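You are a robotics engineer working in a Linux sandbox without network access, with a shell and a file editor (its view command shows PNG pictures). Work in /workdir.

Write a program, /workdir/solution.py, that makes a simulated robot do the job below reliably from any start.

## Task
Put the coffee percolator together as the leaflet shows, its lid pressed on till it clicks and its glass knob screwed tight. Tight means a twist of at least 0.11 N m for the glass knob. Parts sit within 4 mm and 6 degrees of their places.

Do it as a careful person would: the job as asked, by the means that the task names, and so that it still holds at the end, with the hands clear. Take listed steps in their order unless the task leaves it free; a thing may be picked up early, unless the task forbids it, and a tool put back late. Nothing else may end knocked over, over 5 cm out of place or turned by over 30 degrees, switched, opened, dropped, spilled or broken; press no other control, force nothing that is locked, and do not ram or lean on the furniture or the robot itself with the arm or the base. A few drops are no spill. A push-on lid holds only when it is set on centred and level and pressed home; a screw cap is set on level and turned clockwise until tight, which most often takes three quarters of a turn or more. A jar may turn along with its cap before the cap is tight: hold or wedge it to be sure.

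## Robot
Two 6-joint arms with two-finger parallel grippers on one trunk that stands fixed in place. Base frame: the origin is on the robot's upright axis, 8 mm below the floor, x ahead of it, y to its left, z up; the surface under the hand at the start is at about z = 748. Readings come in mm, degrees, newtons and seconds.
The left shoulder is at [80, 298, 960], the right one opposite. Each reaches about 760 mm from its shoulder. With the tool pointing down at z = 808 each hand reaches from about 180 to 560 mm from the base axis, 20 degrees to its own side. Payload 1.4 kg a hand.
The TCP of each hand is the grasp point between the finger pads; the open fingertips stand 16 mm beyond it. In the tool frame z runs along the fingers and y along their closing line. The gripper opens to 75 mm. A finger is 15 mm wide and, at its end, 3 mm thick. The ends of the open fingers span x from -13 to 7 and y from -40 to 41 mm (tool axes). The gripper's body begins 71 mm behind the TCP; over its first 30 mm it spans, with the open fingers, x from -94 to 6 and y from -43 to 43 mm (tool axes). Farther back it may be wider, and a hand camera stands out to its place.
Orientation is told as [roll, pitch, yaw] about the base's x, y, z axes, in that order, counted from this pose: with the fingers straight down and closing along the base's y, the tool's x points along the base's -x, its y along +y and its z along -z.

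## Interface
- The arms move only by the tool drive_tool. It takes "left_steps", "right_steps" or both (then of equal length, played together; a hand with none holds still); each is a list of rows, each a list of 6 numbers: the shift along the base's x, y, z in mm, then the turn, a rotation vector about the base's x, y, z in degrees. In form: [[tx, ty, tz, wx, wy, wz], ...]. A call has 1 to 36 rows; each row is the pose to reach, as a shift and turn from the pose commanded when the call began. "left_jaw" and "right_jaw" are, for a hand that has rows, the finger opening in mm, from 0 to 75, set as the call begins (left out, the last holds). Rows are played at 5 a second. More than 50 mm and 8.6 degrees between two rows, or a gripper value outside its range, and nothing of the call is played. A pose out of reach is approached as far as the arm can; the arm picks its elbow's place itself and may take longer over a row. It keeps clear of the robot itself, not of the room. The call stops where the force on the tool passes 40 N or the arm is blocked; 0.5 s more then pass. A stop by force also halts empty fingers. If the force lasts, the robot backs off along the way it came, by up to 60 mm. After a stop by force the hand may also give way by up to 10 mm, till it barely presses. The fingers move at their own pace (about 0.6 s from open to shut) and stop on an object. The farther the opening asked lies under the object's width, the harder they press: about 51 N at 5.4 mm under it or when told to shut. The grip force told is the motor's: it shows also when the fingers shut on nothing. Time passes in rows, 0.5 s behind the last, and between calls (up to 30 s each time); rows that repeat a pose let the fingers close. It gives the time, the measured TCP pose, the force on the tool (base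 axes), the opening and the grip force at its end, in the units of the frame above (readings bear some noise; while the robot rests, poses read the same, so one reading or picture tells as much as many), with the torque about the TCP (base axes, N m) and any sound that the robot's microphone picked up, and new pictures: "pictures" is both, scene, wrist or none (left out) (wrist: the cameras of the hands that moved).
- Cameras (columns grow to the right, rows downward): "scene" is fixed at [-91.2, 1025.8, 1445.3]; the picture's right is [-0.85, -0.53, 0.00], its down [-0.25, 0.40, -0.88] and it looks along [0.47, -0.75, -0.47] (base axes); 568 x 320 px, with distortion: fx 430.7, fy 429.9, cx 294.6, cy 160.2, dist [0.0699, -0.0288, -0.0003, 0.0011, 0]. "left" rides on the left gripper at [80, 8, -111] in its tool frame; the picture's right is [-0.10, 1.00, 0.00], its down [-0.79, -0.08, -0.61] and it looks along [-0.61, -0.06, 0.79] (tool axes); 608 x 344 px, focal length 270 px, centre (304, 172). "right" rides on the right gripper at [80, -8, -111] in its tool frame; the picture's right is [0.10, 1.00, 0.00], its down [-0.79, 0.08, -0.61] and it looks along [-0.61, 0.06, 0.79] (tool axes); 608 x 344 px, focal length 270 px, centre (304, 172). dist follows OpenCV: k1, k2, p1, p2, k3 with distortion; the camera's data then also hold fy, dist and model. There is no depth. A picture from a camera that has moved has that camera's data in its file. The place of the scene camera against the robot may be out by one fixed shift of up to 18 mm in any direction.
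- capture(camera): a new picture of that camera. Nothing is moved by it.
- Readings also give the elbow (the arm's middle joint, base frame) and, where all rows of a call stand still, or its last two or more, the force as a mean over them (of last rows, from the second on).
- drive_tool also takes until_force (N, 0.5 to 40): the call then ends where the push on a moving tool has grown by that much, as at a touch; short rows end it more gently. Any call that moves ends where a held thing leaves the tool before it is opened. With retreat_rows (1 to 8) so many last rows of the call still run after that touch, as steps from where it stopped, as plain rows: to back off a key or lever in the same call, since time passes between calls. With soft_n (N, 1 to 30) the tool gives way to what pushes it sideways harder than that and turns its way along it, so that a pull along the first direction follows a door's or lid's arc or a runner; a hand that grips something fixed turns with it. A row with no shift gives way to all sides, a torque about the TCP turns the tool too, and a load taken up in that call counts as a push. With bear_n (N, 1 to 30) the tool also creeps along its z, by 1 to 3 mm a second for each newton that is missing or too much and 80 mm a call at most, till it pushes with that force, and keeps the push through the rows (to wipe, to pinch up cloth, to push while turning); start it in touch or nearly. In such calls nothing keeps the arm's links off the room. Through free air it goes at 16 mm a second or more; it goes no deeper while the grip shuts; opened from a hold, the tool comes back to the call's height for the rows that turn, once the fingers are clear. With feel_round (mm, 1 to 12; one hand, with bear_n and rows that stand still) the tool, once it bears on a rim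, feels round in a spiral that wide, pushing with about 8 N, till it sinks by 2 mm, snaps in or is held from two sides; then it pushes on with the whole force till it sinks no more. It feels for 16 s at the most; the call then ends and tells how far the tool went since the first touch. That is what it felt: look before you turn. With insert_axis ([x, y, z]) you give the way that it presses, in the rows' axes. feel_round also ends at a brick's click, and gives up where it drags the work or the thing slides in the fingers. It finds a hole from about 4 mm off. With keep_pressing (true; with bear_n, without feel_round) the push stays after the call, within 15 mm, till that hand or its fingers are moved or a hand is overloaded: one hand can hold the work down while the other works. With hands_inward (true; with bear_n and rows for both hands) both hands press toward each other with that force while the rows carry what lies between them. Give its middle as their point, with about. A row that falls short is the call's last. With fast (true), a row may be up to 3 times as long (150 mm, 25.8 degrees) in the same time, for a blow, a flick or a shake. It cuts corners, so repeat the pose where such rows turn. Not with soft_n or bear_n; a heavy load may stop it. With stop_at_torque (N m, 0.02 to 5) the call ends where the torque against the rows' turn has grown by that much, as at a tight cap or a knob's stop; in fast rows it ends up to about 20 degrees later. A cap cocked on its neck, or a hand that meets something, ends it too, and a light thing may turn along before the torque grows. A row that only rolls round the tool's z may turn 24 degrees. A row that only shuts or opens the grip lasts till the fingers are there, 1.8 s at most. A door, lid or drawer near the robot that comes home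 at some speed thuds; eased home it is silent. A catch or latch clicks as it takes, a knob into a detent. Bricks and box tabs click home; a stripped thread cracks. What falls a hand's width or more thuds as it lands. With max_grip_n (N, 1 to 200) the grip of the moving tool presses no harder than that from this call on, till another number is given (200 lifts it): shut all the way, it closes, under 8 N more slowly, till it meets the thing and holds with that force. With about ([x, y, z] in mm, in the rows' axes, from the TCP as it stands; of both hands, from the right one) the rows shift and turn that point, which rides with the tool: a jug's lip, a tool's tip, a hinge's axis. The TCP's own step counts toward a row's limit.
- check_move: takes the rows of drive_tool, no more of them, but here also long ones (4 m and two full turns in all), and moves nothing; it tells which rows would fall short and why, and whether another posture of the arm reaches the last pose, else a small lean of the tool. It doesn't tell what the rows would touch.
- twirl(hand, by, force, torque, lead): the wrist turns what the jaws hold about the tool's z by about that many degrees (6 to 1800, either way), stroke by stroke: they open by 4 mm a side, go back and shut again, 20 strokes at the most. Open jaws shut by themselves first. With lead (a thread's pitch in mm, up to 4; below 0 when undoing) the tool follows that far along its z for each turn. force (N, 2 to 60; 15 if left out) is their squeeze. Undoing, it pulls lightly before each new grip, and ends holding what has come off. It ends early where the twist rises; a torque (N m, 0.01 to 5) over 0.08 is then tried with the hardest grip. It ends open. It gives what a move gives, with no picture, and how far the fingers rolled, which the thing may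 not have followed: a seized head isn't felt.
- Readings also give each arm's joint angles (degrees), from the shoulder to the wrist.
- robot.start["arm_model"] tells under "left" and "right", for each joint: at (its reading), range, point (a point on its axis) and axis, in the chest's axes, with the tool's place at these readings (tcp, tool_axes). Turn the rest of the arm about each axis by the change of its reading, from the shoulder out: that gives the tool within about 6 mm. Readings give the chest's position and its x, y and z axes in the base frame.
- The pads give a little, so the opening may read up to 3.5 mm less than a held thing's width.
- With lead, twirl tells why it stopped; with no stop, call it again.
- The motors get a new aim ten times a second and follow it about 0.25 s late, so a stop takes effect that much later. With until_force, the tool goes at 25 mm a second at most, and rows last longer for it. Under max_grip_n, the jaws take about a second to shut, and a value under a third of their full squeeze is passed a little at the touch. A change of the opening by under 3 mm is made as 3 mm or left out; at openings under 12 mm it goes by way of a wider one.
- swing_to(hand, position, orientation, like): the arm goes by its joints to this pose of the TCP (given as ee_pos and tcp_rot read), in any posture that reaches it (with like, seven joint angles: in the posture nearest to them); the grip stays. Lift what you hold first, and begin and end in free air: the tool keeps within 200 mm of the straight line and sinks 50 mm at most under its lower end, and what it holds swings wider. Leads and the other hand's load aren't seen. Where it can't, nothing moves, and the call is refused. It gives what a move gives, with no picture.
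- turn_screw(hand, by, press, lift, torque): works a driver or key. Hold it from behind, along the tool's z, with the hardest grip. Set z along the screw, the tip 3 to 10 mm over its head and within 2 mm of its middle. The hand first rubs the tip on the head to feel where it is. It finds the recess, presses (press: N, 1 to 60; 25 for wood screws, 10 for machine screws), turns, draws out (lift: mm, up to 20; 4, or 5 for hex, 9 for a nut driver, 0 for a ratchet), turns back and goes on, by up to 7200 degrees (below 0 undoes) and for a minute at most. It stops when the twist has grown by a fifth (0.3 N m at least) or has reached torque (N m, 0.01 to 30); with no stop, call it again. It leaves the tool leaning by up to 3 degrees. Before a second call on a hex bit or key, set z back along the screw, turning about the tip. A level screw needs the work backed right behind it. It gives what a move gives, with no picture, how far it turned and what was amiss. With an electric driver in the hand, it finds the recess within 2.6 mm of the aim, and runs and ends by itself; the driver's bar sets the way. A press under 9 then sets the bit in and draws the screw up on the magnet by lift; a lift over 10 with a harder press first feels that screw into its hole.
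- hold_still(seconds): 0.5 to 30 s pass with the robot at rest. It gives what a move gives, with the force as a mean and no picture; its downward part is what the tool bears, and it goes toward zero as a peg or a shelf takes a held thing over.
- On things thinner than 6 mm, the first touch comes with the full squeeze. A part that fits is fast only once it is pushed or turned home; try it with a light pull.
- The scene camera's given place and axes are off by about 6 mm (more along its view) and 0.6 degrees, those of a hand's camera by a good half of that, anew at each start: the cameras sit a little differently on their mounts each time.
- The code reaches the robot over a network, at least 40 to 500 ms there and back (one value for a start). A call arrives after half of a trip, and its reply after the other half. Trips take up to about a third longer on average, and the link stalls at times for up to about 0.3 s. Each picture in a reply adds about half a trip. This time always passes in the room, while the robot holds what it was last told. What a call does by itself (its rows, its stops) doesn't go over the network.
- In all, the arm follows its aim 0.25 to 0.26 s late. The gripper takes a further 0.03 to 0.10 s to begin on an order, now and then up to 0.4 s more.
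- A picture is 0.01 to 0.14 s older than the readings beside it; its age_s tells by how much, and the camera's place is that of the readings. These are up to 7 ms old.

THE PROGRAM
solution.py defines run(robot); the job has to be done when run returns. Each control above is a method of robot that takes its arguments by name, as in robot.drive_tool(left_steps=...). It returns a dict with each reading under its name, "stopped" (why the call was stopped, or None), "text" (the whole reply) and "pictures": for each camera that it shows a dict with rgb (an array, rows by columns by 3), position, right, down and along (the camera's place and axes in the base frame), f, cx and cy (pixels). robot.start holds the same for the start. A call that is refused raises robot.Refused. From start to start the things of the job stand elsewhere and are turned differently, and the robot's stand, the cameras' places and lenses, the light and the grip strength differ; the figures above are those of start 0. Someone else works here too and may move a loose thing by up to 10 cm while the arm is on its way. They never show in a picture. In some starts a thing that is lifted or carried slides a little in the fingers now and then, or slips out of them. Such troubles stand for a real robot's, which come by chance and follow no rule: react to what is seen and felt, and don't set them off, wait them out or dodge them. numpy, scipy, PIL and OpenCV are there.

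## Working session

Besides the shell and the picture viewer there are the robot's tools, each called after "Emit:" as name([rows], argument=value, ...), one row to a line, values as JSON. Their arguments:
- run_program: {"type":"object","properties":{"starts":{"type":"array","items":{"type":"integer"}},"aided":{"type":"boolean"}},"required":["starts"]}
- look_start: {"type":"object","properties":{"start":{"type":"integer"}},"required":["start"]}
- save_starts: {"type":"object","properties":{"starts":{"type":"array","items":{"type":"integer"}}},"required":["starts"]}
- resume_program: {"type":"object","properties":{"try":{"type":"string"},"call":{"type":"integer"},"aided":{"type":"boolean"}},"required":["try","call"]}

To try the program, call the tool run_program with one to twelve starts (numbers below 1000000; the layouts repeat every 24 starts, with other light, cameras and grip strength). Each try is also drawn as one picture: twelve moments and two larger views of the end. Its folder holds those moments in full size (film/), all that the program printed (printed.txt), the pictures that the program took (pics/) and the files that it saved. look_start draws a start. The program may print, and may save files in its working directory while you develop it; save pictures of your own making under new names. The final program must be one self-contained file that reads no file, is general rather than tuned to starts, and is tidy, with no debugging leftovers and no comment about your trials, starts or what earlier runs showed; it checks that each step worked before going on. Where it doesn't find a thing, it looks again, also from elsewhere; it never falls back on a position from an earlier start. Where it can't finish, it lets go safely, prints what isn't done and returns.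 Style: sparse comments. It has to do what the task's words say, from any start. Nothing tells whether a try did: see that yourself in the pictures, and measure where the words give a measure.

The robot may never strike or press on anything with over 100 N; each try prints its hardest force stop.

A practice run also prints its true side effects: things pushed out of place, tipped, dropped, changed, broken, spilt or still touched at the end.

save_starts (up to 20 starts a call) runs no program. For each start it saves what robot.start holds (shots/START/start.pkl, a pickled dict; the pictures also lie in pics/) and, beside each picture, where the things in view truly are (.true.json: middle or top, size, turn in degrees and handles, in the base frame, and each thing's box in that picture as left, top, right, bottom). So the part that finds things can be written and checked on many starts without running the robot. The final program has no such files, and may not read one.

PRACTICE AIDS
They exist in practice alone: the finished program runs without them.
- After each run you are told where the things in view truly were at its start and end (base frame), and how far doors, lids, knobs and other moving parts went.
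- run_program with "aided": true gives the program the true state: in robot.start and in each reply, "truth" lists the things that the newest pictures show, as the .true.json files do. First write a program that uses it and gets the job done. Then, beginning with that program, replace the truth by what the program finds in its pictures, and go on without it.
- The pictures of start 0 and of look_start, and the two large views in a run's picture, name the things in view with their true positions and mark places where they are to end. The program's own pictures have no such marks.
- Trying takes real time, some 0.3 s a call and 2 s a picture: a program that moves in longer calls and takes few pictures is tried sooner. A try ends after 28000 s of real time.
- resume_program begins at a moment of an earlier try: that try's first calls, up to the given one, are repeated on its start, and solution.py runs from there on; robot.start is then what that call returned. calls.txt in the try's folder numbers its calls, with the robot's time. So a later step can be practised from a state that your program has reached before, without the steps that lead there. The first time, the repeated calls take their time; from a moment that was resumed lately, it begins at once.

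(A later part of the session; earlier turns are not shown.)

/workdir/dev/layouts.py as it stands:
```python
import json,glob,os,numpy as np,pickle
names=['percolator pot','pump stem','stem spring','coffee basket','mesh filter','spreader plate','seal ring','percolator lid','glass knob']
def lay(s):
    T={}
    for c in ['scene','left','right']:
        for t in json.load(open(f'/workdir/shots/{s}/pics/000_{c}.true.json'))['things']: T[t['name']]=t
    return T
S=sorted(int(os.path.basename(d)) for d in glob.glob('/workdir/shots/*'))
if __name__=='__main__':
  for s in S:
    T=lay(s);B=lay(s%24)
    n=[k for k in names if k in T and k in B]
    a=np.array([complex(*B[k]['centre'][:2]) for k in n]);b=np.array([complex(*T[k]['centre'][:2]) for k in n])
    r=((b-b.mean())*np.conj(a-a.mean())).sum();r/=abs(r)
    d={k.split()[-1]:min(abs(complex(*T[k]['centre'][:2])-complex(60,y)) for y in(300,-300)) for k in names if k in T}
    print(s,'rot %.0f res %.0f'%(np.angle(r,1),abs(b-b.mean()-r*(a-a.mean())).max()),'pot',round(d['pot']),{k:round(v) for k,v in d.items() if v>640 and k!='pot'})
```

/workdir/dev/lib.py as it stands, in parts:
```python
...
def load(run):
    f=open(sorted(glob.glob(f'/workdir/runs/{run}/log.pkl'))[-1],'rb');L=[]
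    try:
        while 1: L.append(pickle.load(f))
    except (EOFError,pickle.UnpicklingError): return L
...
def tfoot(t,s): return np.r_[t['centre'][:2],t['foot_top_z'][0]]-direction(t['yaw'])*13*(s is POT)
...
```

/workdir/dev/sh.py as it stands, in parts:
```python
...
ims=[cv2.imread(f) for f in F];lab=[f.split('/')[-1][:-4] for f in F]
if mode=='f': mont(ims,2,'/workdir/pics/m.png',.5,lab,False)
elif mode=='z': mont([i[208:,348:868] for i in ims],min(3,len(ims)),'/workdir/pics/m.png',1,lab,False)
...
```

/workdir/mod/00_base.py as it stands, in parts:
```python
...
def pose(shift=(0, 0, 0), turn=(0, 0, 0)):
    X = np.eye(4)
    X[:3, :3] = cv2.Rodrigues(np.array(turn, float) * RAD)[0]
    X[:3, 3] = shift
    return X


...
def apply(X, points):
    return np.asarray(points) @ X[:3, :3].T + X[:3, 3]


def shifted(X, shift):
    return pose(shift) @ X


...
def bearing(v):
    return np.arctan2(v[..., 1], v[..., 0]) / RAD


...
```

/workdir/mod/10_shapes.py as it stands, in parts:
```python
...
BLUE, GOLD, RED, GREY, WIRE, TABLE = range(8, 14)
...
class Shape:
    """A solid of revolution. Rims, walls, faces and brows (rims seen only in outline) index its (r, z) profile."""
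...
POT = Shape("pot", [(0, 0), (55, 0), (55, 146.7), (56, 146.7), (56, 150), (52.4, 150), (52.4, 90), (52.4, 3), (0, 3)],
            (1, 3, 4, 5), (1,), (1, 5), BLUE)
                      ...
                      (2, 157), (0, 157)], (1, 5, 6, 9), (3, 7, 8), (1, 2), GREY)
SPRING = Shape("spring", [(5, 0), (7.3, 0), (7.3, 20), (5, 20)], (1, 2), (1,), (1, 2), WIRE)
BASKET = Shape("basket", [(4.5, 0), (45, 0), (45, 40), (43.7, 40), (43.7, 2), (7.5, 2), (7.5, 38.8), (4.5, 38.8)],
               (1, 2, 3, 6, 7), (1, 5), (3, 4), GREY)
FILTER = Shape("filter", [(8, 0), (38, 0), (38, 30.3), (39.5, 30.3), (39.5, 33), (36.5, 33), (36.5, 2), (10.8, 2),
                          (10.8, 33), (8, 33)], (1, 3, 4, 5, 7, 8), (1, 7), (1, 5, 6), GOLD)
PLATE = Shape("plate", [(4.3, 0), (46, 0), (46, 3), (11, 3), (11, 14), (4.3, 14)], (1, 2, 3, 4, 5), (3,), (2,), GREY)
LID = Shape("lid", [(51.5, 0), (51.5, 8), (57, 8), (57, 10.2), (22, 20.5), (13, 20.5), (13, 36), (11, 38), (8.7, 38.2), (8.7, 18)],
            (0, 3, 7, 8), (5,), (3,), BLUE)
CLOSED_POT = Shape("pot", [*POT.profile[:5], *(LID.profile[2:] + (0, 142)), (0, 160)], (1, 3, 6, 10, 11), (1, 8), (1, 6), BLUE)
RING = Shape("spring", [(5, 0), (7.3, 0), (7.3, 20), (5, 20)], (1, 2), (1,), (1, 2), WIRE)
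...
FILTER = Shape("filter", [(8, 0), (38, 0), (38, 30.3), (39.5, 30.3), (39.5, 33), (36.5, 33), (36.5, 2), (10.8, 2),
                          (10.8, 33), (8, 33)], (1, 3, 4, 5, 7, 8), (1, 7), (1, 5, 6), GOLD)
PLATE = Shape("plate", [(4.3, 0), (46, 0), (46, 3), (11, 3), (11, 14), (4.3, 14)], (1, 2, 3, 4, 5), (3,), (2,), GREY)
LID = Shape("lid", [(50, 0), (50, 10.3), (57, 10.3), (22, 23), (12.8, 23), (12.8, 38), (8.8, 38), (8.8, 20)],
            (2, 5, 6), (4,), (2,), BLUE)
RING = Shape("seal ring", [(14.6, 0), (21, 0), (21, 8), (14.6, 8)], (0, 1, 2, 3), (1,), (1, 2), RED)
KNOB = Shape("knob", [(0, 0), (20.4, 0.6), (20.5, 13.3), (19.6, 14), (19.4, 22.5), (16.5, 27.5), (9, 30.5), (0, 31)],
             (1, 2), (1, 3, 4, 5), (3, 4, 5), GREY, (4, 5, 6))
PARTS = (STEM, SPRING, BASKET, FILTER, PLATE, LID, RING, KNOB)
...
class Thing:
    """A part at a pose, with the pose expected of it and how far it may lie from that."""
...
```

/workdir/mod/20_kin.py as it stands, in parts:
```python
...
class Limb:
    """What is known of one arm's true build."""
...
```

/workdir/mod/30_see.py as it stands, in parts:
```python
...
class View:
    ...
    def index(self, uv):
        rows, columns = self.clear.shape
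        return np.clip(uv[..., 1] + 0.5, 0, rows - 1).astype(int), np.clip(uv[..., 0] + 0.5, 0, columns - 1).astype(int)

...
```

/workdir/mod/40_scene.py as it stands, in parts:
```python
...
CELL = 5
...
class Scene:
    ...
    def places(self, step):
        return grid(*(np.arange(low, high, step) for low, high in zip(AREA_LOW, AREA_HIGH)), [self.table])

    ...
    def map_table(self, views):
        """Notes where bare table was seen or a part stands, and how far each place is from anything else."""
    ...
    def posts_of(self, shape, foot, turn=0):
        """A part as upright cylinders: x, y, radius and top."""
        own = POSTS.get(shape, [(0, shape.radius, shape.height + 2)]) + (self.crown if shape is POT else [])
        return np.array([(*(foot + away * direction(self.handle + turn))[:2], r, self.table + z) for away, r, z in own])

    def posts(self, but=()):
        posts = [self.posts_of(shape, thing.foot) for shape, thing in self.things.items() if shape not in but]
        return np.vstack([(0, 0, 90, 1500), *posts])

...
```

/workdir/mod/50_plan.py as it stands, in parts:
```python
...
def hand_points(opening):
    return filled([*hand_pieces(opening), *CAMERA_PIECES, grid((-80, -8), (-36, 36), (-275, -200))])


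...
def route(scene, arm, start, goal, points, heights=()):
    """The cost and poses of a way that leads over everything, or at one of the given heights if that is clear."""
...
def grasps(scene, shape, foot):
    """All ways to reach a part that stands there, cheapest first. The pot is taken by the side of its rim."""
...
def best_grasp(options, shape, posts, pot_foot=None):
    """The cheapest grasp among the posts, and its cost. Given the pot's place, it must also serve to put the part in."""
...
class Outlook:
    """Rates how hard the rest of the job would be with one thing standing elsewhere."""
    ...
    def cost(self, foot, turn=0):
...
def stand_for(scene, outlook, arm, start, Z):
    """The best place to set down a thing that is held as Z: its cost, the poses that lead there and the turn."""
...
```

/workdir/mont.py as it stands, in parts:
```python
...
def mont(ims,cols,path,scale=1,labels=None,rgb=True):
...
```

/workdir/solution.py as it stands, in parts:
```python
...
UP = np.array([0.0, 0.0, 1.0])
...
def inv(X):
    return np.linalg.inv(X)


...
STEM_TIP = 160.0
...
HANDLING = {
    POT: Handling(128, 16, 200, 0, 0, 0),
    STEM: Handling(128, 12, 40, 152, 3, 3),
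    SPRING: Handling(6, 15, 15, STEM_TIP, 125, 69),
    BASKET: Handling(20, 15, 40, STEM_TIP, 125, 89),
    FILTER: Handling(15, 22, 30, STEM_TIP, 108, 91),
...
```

```bash
cd /workdir && python3 - <<'E'
s=open('mod/10_shapes.py').read()
a=s.index('RING = Shape("spring", [(5, 0), (7.3, 0), (7.3, 20), (5, 20)], (1, 2), (1,), (1, 2), WIRE)\nBASKET',s.index('CLOSED_POT'))
b=s.index('RING = Shape("seal ring"')
s=s[:a]+s[b:]
open('mod/10_shapes.py','w').write(s)
E
sed -n 75,105p mod/10_shapes.py; python3 dev/layouts.py; cat dev/detect_test.py; ls runs | tail -30; cat shots/0/pics/000_scene.true.json | head -c 2500
```

```text
    @lru_cache(maxsize=4000)
    def pattern(self, away, above):
        """Edges, coloured spots and surrounding table as seen from a camera at (away, 0, above)."""
        eye = np.array([away, 0.0, above])
        around = (self.radius + 8) * direction(np.arange(0, 360, 24))
        step = np.clip(self.radius / 5, 2, 10)
        return *self.edges(eye, step), self.skin[~self.hides(self.skin, eye)], around[~self.hides(around, eye)]


POT = Shape("pot", [(0, 0), (55, 0), (55, 146.7), (56, 146.7), (56, 150), (52.4, 150), (52.4, 90), (52.4, 3), (0, 3)],
            (1, 3, 4, 5), (1,), (1, 5), BLUE)
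STEM = Shape("stem", [(0, 0), (34, 1), (22, 8), (3.9, 12), (3.9, 63), (7.2, 63), (7.2, 66), (3.9, 66), (3.9, 154.5),
                      (2, 157), (0, 157)], (1, 5, 6, 9), (3, 7, 8), (1, 2), GREY)
SPRING = Shape("spring", [(5, 0), (7.3, 0), (7.3, 20), (5, 20)], (1, 2), (1,), (1, 2), WIRE)
BASKET = Shape("basket", [(4.5, 0), (45, 0), (45, 40), (43.7, 40), (43.7, 2), (7.5, 2), (7.5, 38.8), (4.5, 38.8)],
               (1, 2, 3, 6, 7), (1, 5), (3, 4), GREY)
FILTER = Shape("filter", [(8, 0), (38, 0), (38, 30.3), (39.5, 30.3), (39.5, 33), (36.5, 33), (36.5, 2), (10.8, 2),
                          (10.8, 33), (8, 33)], (1, 3, 4, 5, 7, 8), (1, 7), (1, 5, 6), GOLD)
PLATE = Shape("plate", [(4.3, 0), (46, 0), (46, 3), (11, 3), (11, 14), (4.3, 14)], (1, 2, 3, 4, 5), (3,), (2,), GREY)
LID = Shape("lid", [(51.5, 0), (51.5, 8), (57, 8), (57, 10.2), (22, 20.5), (13, 20.5), (13, 36), (11, 38), (8.7, 38.2), (8.7, 18)],
            (0, 3, 7, 8), (5,), (3,), BLUE)
CLOSED_POT = Shape("pot", [*POT.profile[:5], *(LID.profile[2:] + (0, 142)), (0, 160)], (1, 3, 6, 10, 11), (1, 8), (1, 6), BLUE)
RING = Shape("seal ring", [(14.6, 0), (21, 0), (21, 8), (14.6, 8)], (0, 1, 2, 3), (1,), (1, 2), RED)
KNOB = Shape("knob", [(0, 0), (20.4, 0.6), (20.5, 13.3), (19.6, 14), (19.4, 22.5), (16.5, 27.5), (9, 30.5), (0, 31)],
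             (1, 2), (1, 3, 4, 5), (3, 4, 5), GREY, (4, 5, 6))
PARTS = (STEM, SPRING, BASKET, FILTER, PLATE, LID, RING, KNOB)


@dataclass(eq=False)
class Thing:
0 rot -0 res 0 pot 467 {'basket': 672}
1 rot -0 res 0 pot 594 {}
2 rot -0 res 0 pot 590 {}
3 rot -0 res 0 pot 599 {'stem': 717, 'plate': 679}
4 rot -0 res 0 pot 643 {'stem': 744, 'plate': 672}
5 rot 0 res 0 pot 461 {'stem': 674, 'ring': 669}
6 rot 0 res 0 pot 568 {}
7 rot 0 res 0 pot 559 {}
8 rot 0 res 0 pot 594 {}
9 rot 0 res 0 pot 665 {'spring': 679, 'plate': 815, 'lid': 715}
10 rot 0 res 0 pot 541 {'stem': 664}
11 rot -0 res 0 pot 568 {'spring': 683}
12 rot -0 res 0 pot 505 {}
13 rot -0 res 0 pot 611 {}
14 rot 0 res 0 pot 689 {'plate': 664}
15 rot -0 res 0 pot 570 {}
16 rot -0 res 0 pot 660 {'plate': 739}
17 rot -0 res 0 pot 495 {'stem': 658, 'basket': 649}
18 rot 0 res 0 pot 460 {'basket': 642}
19 rot -0 res 0 pot 560 {'stem': 643}
20 rot 0 res 0 pot 664 {'stem': 699}
21 rot 0 res 0 pot 405 {}
22 rot -0 res 0 pot 553 {}
23 rot -0 res 0 pot 500 {'stem': 645}
48 rot -0 res 0 pot 467 {'basket': 672}
49 rot -0 res 0 pot 594 {}
50 rot -0 res 1 pot 486 {}
51 rot -0 res 1 pot 554 {'stem': 668}
52 rot 0 res 1 pot 600 {'stem': 695}
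53 rot 0 res 0 pot 461 {'stem': 674, 'ring': 669}
54 rot 0 res 0 pot 568 {}
55 rot 0 res 0 pot 559 {}
56 rot 0 res 0 pot 594 {}
57 rot -45 res 1 pot 555 {'spring': 717}
58 rot 0 res 0 pot 541 {'stem': 664}
59 rot 0 res 1 pot 632 {'spring': 714, 'plate': 662}
60 rot -0 res 1 pot 505 {}
61 rot 0 res 1 pot 567 {}
62 rot -0 res 1 pot 531 {}
63 rot -0 res 0 pot 570 {}
64 rot -0 res 1 pot 617 {'plate': 689}
65 rot -0 res 0 pot 495 {'stem': 658, 'basket': 649}
66 rot 0 res 0 pot 460 {'basket': 642}
67 rot 0 res 1 pot 627 {'stem': 686, 'plate': 652}
68 rot 0 res 0 pot 664 {'stem': 699}
69 rot -0 res 1 pot 542 {'spring': 696, 'ring': 663}
70 rot -0 res 0 pot 553 {}
71 rot -0 res 0 pot 500 {'stem': 645}
75 rot -0 res 0 pot 599 {'stem': 717, 'plate': 679}
76 rot 0 res 1 pot 600 {'stem': 695}
77 rot 0 res 0 pot 461 {'stem': 674, 'ring': 669}
81 rot -45 res 1 pot 558 {'spring': 686}
83 rot 0 res 1 pot 632 {'spring': 714, 'plate': 662}
86 rot 0 res 1 pot 578 {}
88 rot -0 res 1 pot 617 {'plate': 689}
90 rot 0 res 0 pot 460 {'basket': 642}
92 rot 0 res 0 pot 664 {'stem': 699}
99 rot -0 res 0 pot 599 {'stem': 717, 'plate': 679}
100 rot -0 res 0 pot 643 {'stem': 744, 'plate': 672}
105 rot -45 res 1 pot 555 {'spring': 717}
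107 rot 0 res 1 pot 632 {'spring': 714, 'plate': 662}
112 rot -0 res 1 pot 617 {'plate': 689}
114 rot 0 res 0 pot 460 {'basket': 642}
129 rot 0 res 1 pot 453 {}
from dev.lib import *
from multiprocessing import Pool
def one(s):
    t0=time.time()
    L=pickle.load(open(f'runs/010_start{s}/log.pkl','rb'))
    A={h:Limb(h) for h in('left','right')};O={'left':'right','right':'left'}
    V=[View(r,A[h],A[O[h]]) for tag,h,r,_ in L if tag in('home','survey')]
    sc=Scene(list(A.values()))
    for a in A.values():
        own=[v for v in V if v.arm is a];fit_mount(own[:4])
        for v in own: v.update()
        fit_table_tint(own,sc.table)
    T=truths([l[2] for l in L])
    sc.calibrate(V);t1=time.time()
    out=f'{s} n={len(sc.sightings)} dz={sc.table-T[POT][2,3]:.1f} '
    for k in(POT,LID,FILTER,RING,BASKET,PLATE,STEM,KNOB,SPRING):
        P=sc.places(3);fx=[v.station.fix.copy() for v in V]
        s2=sc.search(V,k,P[norm(P-T[k][:3,3],axis=1)>25])[0]
        for v,f in zip(V,fx): v.station.fix=f;v.update()
        score,t,S=sc.search(V,k,P)
        if t is None: out+=k.name+'?? ';continue
        sc.things[k]=t;e=norm((t.foot-T[k][:3,3])[:2])
        out+=f'{k.name[:3]} {score:.2f}/{s2:.2f} q{quality(S,t):.2f} e{e:.0f}{"!!" if e>8 else ""} | '
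        sc.sightings=[x for x in sc.sightings if x.thing.shape is not k]+[x for x in S if x.quality>.45];sc.refine()
        for v in V: v.update()
    return out+'%.1f %.1fs'%(t1-t0,time.time()-t1)
with Pool(2) as p: print('\n'.join(p.map(one,range(24,36))))
007_start4
008_start15
009_start15
010_start24
010_start25
010_start26
010_start27
010_start28
010_start29
010_start30
010_start31
010_start32
010_start33
010_start34
010_start35
011_start1
012_start40
012_start41
012_start42
013_start42
014_start42
015_start42
018_start42
019_start42
020_start42
021_start42
022_start42
023_start42
024_start42
025_start42
{"time_s": 0.0, "things": [{"name": "percolator pot", "centre": [516.0, 197.0, 823.0], "size": [186.0, 112.0, 150.0], "yaw": 87.0, "tilt": 0, "foot_top_z": [748.0, 898.0], "box": [247, 150, 295, 216]}, {"name": "pump stem", "centre": [650.0, 265.0, 826.0], "size": [68.0, 68.0, 157.0], "yaw": -135.0, "tilt": 0, "foot_top_z": [748.0, 905.0], "box": [206, 154, 231, 211]}, {"name": "stem spring", "centre": [445.0, 356.0, 758.0], "size": [15.0, 15.0, 20.0], "yaw": 36.0, "tilt": 0, "foot_top_z": [748.0, 768.0], "box": [255, 239, 260, 249]}, {"name": "coffee basket", "centre": [665.0, -7.0, 768.0], "size": [90.0, 90.0, 40.0], "yaw": 87.0, "tilt": 0, "foot_top_z": [748.0, 788.0], "box": [256, 148, 279, 154]}, {"name": "mesh filter", "centre": [353.0, 350.0, 764.0], "size": [79.0, 79.0, 33.0], "yaw": -1.0, "tilt": 0, "foot_top_z": [748.0, 781.0], "box": [273, 238, 307, 271]}, {"name": "spreader plate", "centre": [641.0, -140.0, 755.0], "size": [92.0, 92.0, 14.0], "yaw": 65.0, "tilt": 0, "foot_top_z": [748.0, 762.0], "box": [285, 145, 310, 158]}, {"name": "seal ring", "centre": [449.0, -15.0, 752.0], "size": [42.0, 42.0, 8.0], "yaw": -97.0, "tilt": 0, "foot_top_z": [748.0, 756.0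], "box": [322, 176, 335, 185]}, {"name": "percolator lid", "centre": [466.0, -188.0, 767.0], "size": [114.0, 114.0, 38.0], "yaw": 129.0, "tilt": 0, "foot_top_z": [748.0, 786.0], "box": [331, 148, 365, 166]}, {"name": "glass knob", "centre": [376.0, -59.0, 763.0], "size": [41.0, 41.0, 31.0], "yaw": -144.0, "tilt": 0, "foot_top_z": [748.0, 779.0], "box": [349, 172, 362, 186]}, {"name": "rubber grommet", "centre": [449.0, -403.0, 754.0], "size": [18.0, 18.0, 13.0], "yaw": -86.0, "tilt": 0, "foot_top_z": [748.0, 761.0], "box": [376, 134, 381, 139]}, {"name": "rubber grommet", "centre": [453.0, -455.0, 754.0], "size": [18.0, 18.0, 13.0], "yaw": -86.0, "tilt": 0, "foot_top_z": [748.0, 761.0], "box": [380, 129, 385, 134]}, {"name": "large burner cap", "centre": [533.0, -386.0, 752.0], "size": [58.0, 58.0, 8.0], "yaw": -86.0, "tilt": 0, "foot_top_z": [748.0, 756.0], "box": [348, 129, 363, 137]}, {"name": "burner thumb nut", "centre": [458.0, -512.0, 754.0], "size": [26.0, 26.0, 12.0], "yaw": -86.0, "tilt": 0, "foot_top_z": [748.0, 760.0], "box": [383, 123, 390, 128]}, {"name": "large flame ring", "centre": [535.0, -475.0, 752.0], "size": [56.0, 56.0, 9.0], "yaw": -86.0, "tilt": 0, "foot_top_z": [748.0, 757.0], "box": [358, 122, 372, 129]}, {"name": "drip bowl", "centre": [658.0, -372.0, 754.0], "siz
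```

View /workdir/start0/pics/000_scene.png

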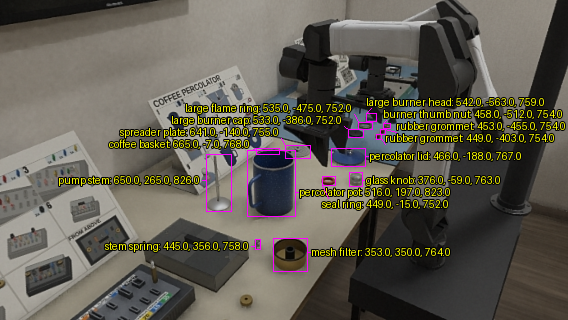

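```bash
cd /workdir && cat > dev/plan_test.py <<'E'
from dev.lib import *
from dev.layouts import lay,S
from multiprocessing import Pool
def make(s):
    st=pickle.load(open(f'/workdir/shots/{s}/start.pkl','rb'))
    sc=Scene([Limb(h,st) for h in('left','right')]);T=lay(s)
    for n,t in T.items():
        if n in NAMES: sc.things[NAMES[n]]=Thing(NAMES[n],pose(tfoot(t,NAMES[n])))
    sc.table=T['percolator pot']['foot_top_z'][0];sc.handle=T['percolator pot']['yaw']
    P=sc.places(CELL);F=np.array([t.foot for t in sc.things.values()])
    hull=cv2.convexHull(F[:,:2].astype('f4'))
    bare=np.array([cv2.pointPolygonTest(hull,(float(p[0]),float(p[1])),True)>-110 for p in P])&(P[:,0]>270)
    for n,t in T.items():
        if n not in NAMES and 'size' in t and 'centre' in t:
            x=apply(inv(pose(t['centre'],(0,0,t.get('yaw',0)))),P);bare&=~(abs(x[:,:2])<np.array(t['size'][:2])/2+5).all(1)
    sc.bare=bare.reshape(sc.bare.shape);sc.map_table([])
    return sc
def shift_plan(sc,shape):
    th=sc.things[shape];ol=Outlook(sc,shape)
    c,g=best_grasp(grasps(sc,shape,th.foot),shape,sc.posts([shape]))
    if g is None: return None
    Z=inv(g.X)@pose(th.foot,(0,0,bearing(g.X[:3,1])-90));del sc.things[shape]
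    c2,poses,turn=stand_for(sc,ol,g.arm,shifted(g.X,14*UP),Z);sc.things[shape]=th
    if poses is None: return None
    foot=(poses[-1]@Z)[:3,3]-14*UP
    return c,g,c2,foot,turn,(ol.cost(th.foot) if shape is POT else 0)
def one(s):
    sc=make(s);t0=time.time();out=f'{s:3d} '
    r=shift_plan(sc,POT)
    if r is None: out+='POT?? '
    else:
        c,g,c2,foot,turn,here=r
        out+=f'pot {here:.0f}>{c:.0f}+{c2:.0f} {g.arm.name[0]}{PITCHES[g.pitch]:.0f} {foot[:2].round().astype(int)} '
        if here>c2+10+c/2: sc.things[POT]=Thing(POT,pose(foot));sc.handle+=turn
        else: out+='stay '
    t1=time.time()
    for shape in PARTS:
        if shape not in sc.things: continue
        pf=sc.things[POT].foot
        c,g=best_grasp(grasps(sc,shape,sc.things[shape].foot),shape,sc.posts([shape]),pf)
        out+='|'+shape.name[:2]
        if c>RELAY_COST+15:
            r=shift_plan(sc,shape)
            if r is None: out+=' UNREACH'
            elif r[0]+r[2]+RELAY_COST/2<c:
                out+=f' R({c:.0f}>{r[0]:.0f}{r[1].arm.name[0]}{PITCHES[r[1].pitch]:.0f}+{r[2]:.0f})';sc.things[shape]=Thing(shape,pose(r[3]))
                c,g=best_grasp(grasps(sc,shape,sc.things[shape].foot),shape,sc.posts([shape]),pf)
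        th=sc.things.pop(shape)
        if g:
            Z=inv(g.X)@pose(th.foot,(0,0,bearing(g.X[:3,1])-90))
            goal=pose(pf+(max(HANDLING[shape].meets,STEM_TIP)+30)*UP,(0,0,bearing(pf-g.arm.root)))@inv(Z)
            w=route(sc,g.arm,shifted(g.X,12*UP),goal,np.vstack([hand_points(30),apply(Z,shape.hull)]))[0]
            out+=f' {c:.0f}{g.arm.name[0]}{PITCHES[g.pitch]:.0f}'+(f' W{w:.0f}' if w>30 else '')
        sc.crown=[(0,14,180 if shape in(LID,RING) else 161)]
    return out+' %.1f+%.1fs'%(t1-t0,time.time()-t1)
if __name__=='__main__':
    ss=[int(a) for a in sys.argv[1:]] or [*range(24),50,51,52,57,59,61,62,64,67,69,81,86,129]
    with Pool(2) as p:
        for l in p.imap(one,ss): print(l,flush=True)
E
timeout 550 python3 -m dev.plan_test
```

```text
  0 pot 125>1+16 l39 [370 100] |st 0l39|sp 0l24|ba 10r50|fi 0l24|pl 2r33|li 0r27|se 1r27|kn 0r27 3.0+1.0s
  1 pot 264>0+53 l39 [520 -40] |st 3r45|sp 5l36|ba 4l39|fi 10l36|pl 3r33|li 3r36|se 4l39|kn 3r30 2.7+1.3s
  2 pot 131>0+61 l39 [550  90] |st 1l45|sp 7l30|ba 2l33|fi 2l33|pl 12r48|li 6l33|se 2l33|kn 2l33 3.5+1.3s
  3 pot 351>0+230 r39 [530 -60] |st R(1000>9l66+15) 5l54|sp 18r46|ba 11l39|fi 2r30|pl 78r46|li 1r30|se 1r30|kn 48r36 3.1+5.6s
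  4 pot 542>2+118 r48 [440  70] |st R(1000>15l75+15) 1r45|sp 1r30|ba 2l33|fi 20l36|pl 12r50|li 2r33|se 11r45|kn 2r33 4.1+3.3s
  5 pot 142>0+21 r39 [390 -60] |st 4l54|sp 0l24|ba 0l27|fi 0l24|pl 5r42|li 0r24|se 9r50|kn 0r24 3.3+1.0s
  6 pot 127>0+11 r39 [430 -80] |st 1l45|sp 1l30|ba 2l30|fi 2l30|li 0r24|se 2l30|kn 1r21 4.0+1.1s
  7 pot 88>0+41 l39 [510 120] |st 0l39|sp 1l27|ba 0l24|fi 0l24|pl 9r45|li 6l33|se 13l18|kn 0l24 3.9+1.2s
  8 pot 180>0+8 l39 [470  40] |st 0l39|sp 0l24|ba 0l24|fi 0l21|pl 1r30|li 1r30|se 0l24|kn 1l27 4.2+1.2s
  9 pot 960>3+597 l50 [610 220] |st 2l48|sp 15l50|ba 3l36|fi 3l36|pl UNREACH|li R(1000>45r60+29) 3l36|se 21l48|kn R(1000>8r42+19) 3l36 2.0+5.1s
 10 pot 66>0+18 l39 [390 -70] |st 3l52|sp 0l24|ba 0l24|fi 2l24|pl 2r33|li 0r24|se 6l42|kn 0l24 3.2+1.3s
 11 pot 179>0+44 r39 [ 510 -120] |st 0r39|sp 20l50|ba 3r30|fi 4r24|pl 3r36|li 0r24|se 0r24|kn 0r27 2.4+1.2s
 12 pot 27>0+16 r39 [500 -60] |st 0r42|sp 0r24|ba 4l39|fi 4l36|pl 0r24|li 0r27|se 1r27|kn 0r27 3.9+1.2s
 13 pot 240>0+36 l39 [350 170] |st 0l39|sp 10r45|ba 2l18|fi 1l18|pl 2r33|li 3r36|se 1l24|kn 0l24 3.2+1.2s
 14 pot 614>6+174 r60 [560 -10] |st 4l54|sp 22l50|ba 12l45 W48|fi 11l42|pl 8r48|li 14r36|se 33r45|kn 21r36 3.5+1.3s
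 15 pot 183>0+31 r39 [500 -60] |st 3l51|sp 6r24|ba 4l39|fi 10r33|pl 0r24|li 0r27|se 1r27|kn 1r27 3.3+1.3s
 16 pot 807>3+392 l52 [410  10] |st 0l39|sp 0l24|ba 0l24|fi 0l24|pl UNREACH|li 0r27|se 1r27|kn R(1000>37l54+21) 0l24 3.5+3.8s
 17 pot 97>0+18 r39 [420  10] |st 2r50|sp 0r24|ba 7l45|fi 0l24|pl 4r36|li 0r24|se 2r30|kn 0r24 3.2+1.0s
 18 pot 7>0+7 l39 [420  40] stay |st 0r42|sp 0l24|ba 6l42|fi 0l24|pl 0r24|li 0r27|se 0r27|kn 1r24 4.6+1.1s
 19 pot 171>0+43 r39 [360  70] |st 1l46|sp 0r24|ba 1l27|fi 30l45|pl 2r33|li 0r24|se 0r21|kn 1r30 4.7+1.3s
 20 pot 519>2+77 r48 [400 -50] |st R(1000>7l60+10) 0r39|sp 0r24|ba 0l24|fi 0l24|pl 5r42|li 0r24|se 15r42|kn 0r24 2.9+3.2s
 21 pot 20>0+10 r39 [400 -60] stay |st 2l48|sp 3r30|ba 3l36|fi 3r24|pl 0r24|li 2r15|se 0r24|kn 7r15 5.4+1.1s
 22 pot 49>1+21 l39 [490   0] |st 0l42|sp 0l27|ba 1l30|fi 3l27|pl 1r27|li 1r30|se 1l30|kn 1l30 4.0+1.2s
 23 pot 42>0+25 r39 [490 -70] |st 2l51|sp 3r36|ba 4l39|fi 4l36|pl 0r24|li 0r24|se 5l39|kn 4r36 3.1+1.2s
 50 pot 62>0+37 r39 [470 -20] |st 0l42|sp 31l36|ba 1l27|fi 0r24|pl 0r24|li 0r24|se 1l27|kn 1r27 2.8+1.2s
 51 pot 111>0+28 r39 [500 -30] |st 3l52|sp 2r33|ba 2l33|fi 3l36|pl 5r39|li 0r27|se 0r27|kn 2l33 3.3+1.3s
 52 pot 291>0+52 r42 [430  60] |st 26l54|sp 0r27|ba 0l24|fi 3l24|pl 4r39|li 0r27|se 13r50|kn 1r27 4.4+1.1s
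 57 pot 448>0+356 r39 [ 560 -130] |st 1r45|sp UNREACH|ba 5r30|fi 1r30|pl 1r30|li 1r30|se 3r36|kn 5r30 2.8+2.1s
 59 pot 567>1+228 r45 [380  50] |st 0r39|sp UNREACH|ba 0l24|fi 1l27|pl 8r46|li 0r24|se 0r24|kn 0r24 2.1+2.3s
 61 pot 124>0+90 l39 [490  90] |st 0l39|sp 13l24|ba 0l24|fi 39r45|pl 4r39|li 7l30|se 16l24|kn 6l36 3.8+1.2s
 62 pot 83>0+20 r39 [480 -80] |st 2l50|sp 0r24|ba 2r24|fi 7r24|pl 0r24|li 0r21|se 0r24|kn 6r21 3.1+1.3s
 64 pot 408>0+164 l42 [530  20] |st 1l46|sp 2l30|ba 2l33|fi 4l30|pl R(76>33r52+17) 2l30|li 4r36|se 6l33|kn 45l36 3.1+3.5s
 67 pot 436>1+87 r45 [410 100] |st 13l54|sp 1r30|ba 4l36|fi 0l24|pl 8r45|li 2r33|se 2r30|kn 45r33 5.1+1.2s
 69 pot 227>0+81 r39 [420  30] |st 0l42|sp R(1000>23l54+13) 0r24|ba 0l24|fi 0l24|pl 0r24|li 0r24|se 8r48|kn 0r24 4.0+3.8s
 81 pot 129>0+41 r39 [ 490 -100] |st 4l54|sp 26l50|ba 0r24|fi 4r24|pl 0r24|li 0r24|se 0r24|kn 1r21 3.5+1.1s
 86 pot 255>0+30 r39 [ 500 -100] |st 5l54|sp 0r24|ba 2r24|fi 8r30|pl 0r24|li 1r27|se 2r30|kn 3r24 3.1+1.4s
129 pot 200>0+110 l39 [490 200] |st 3l30|ba 0l24|fi UNREACH|pl 2l30|li 0l24|se 0l21|kn 0l24 3.2+1.8s
```

```bash
cd /workdir && cat > dev/plan_draw.py <<'E'
from dev.plan_test import *
def top(sc,pts=None,title=''):
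    im=np.full((480,560,3),255,'u1');px=lambda p:(int(280-p[1]/2),int(480-p[0]/2))
    P=sc.places(CELL)
    for p in P[sc.room.ravel()>0]: cv2.circle(im,px(p),2,(225,225,225),-1)
    for a in sc.arms:
        cv2.circle(im,px(a.root),4,(0,0,0),-1)
        for r in(530,715): cv2.circle(im,px(a.root),r//2,(180,180,255))
    if pts is not None:
        for p in pts[np.argsort(-pts[:,2])]:
            h=p[2]-sc.table
            if h<170: cv2.circle(im,px(p),1,(255,0,0) if h<20 else (255,150,0) if h<45 else (150,220,150),-1)
    for s,t in sc.things.items():
        for x,y,r,z in sc.posts_of(s,t.foot): cv2.circle(im,px((x,y)),int(r/2),(0,0,0))
        cv2.putText(im,s.name[:3],px(t.foot),0,.4,(0,0,200))
    cv2.putText(im,title,(5,15),0,.5,(0,0,0))
    return im
if __name__=='__main__':
    ims=[]
    for s,shape in((57,SPRING),(59,SPRING),(129,FILTER),(3,PLATE),(16,KNOB),(9,KNOB)):
        sc=make(s);o=grasps(sc,shape,sc.things[shape].foot)
        print(s,len(o),[(round(g.cost),PITCHES[g.pitch],g.height) for g in o[:4]])
        ims.append(top(sc,o[0].points if o else None,str(s)))
    mont(ims,3,'/workdir/pics/m.png',1)
E
python3 -m dev.plan_draw; cat mont.py
```

```text
57 66 [(1100, np.float64(60.0), 13), (1107, np.float64(60.0), 13), (1107, np.float64(60.0), 13), (1142, np.float64(60.0), 6)]
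59 76 [(64, np.float64(57.0), 13), (1075, np.float64(57.0), 6), (1094, np.float64(60.0), 13), (1100, np.float64(60.0), 13)]
129 280 [(31, np.float64(39.0), 15), (33, np.float64(42.0), 15), (34, np.float64(42.0), 15), (34, np.float64(42.0), 15)]
3 178 [(11, np.float64(52.5), 5), (11, np.float64(51.0), 5), (12, np.float64(52.5), 5), (12, np.float64(52.5), 5)]
16 958 [(0, np.float64(24.0), 5), (0, np.float64(24.0), 5), (0, np.float64(24.0), 5), (0, np.float64(21.0), 5)]
9 552 [(8, np.float64(42.0), 5), (11, np.float64(49.5), 5), (11, np.float64(51.0), 5), (12, np.float64(51.0), 5)]
import cv2,numpy as np
def mont(ims,cols,path,scale=1,labels=None,rgb=True):
    out=[]
    for k,i in enumerate(ims):
        i=np.ascontiguousarray(i[...,::-1] if rgb else i)
        if scale!=1: i=cv2.resize(i,None,fx=scale,fy=scale,interpolation=cv2.INTER_CUBIC if scale>1 else cv2.INTER_AREA)
        if labels is not None: cv2.putText(i,str(labels[k]),(4,14),0,0.45,(0,255,255),1,cv2.LINE_AA)
        out.append(i)
    h=max(i.shape[0] for i in out);w=max(i.shape[1] for i in out)
    out=[cv2.copyMakeBorder(i,0,h-i.shape[0],0,w-i.shape[1],0) for i in out]
    while len(out)%cols: out.append(np.zeros_like(out[0]))
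    cv2.imwrite(path,np.vstack([np.hstack(out[r:r+cols]) for r in range(0,len(out),cols)]))
```

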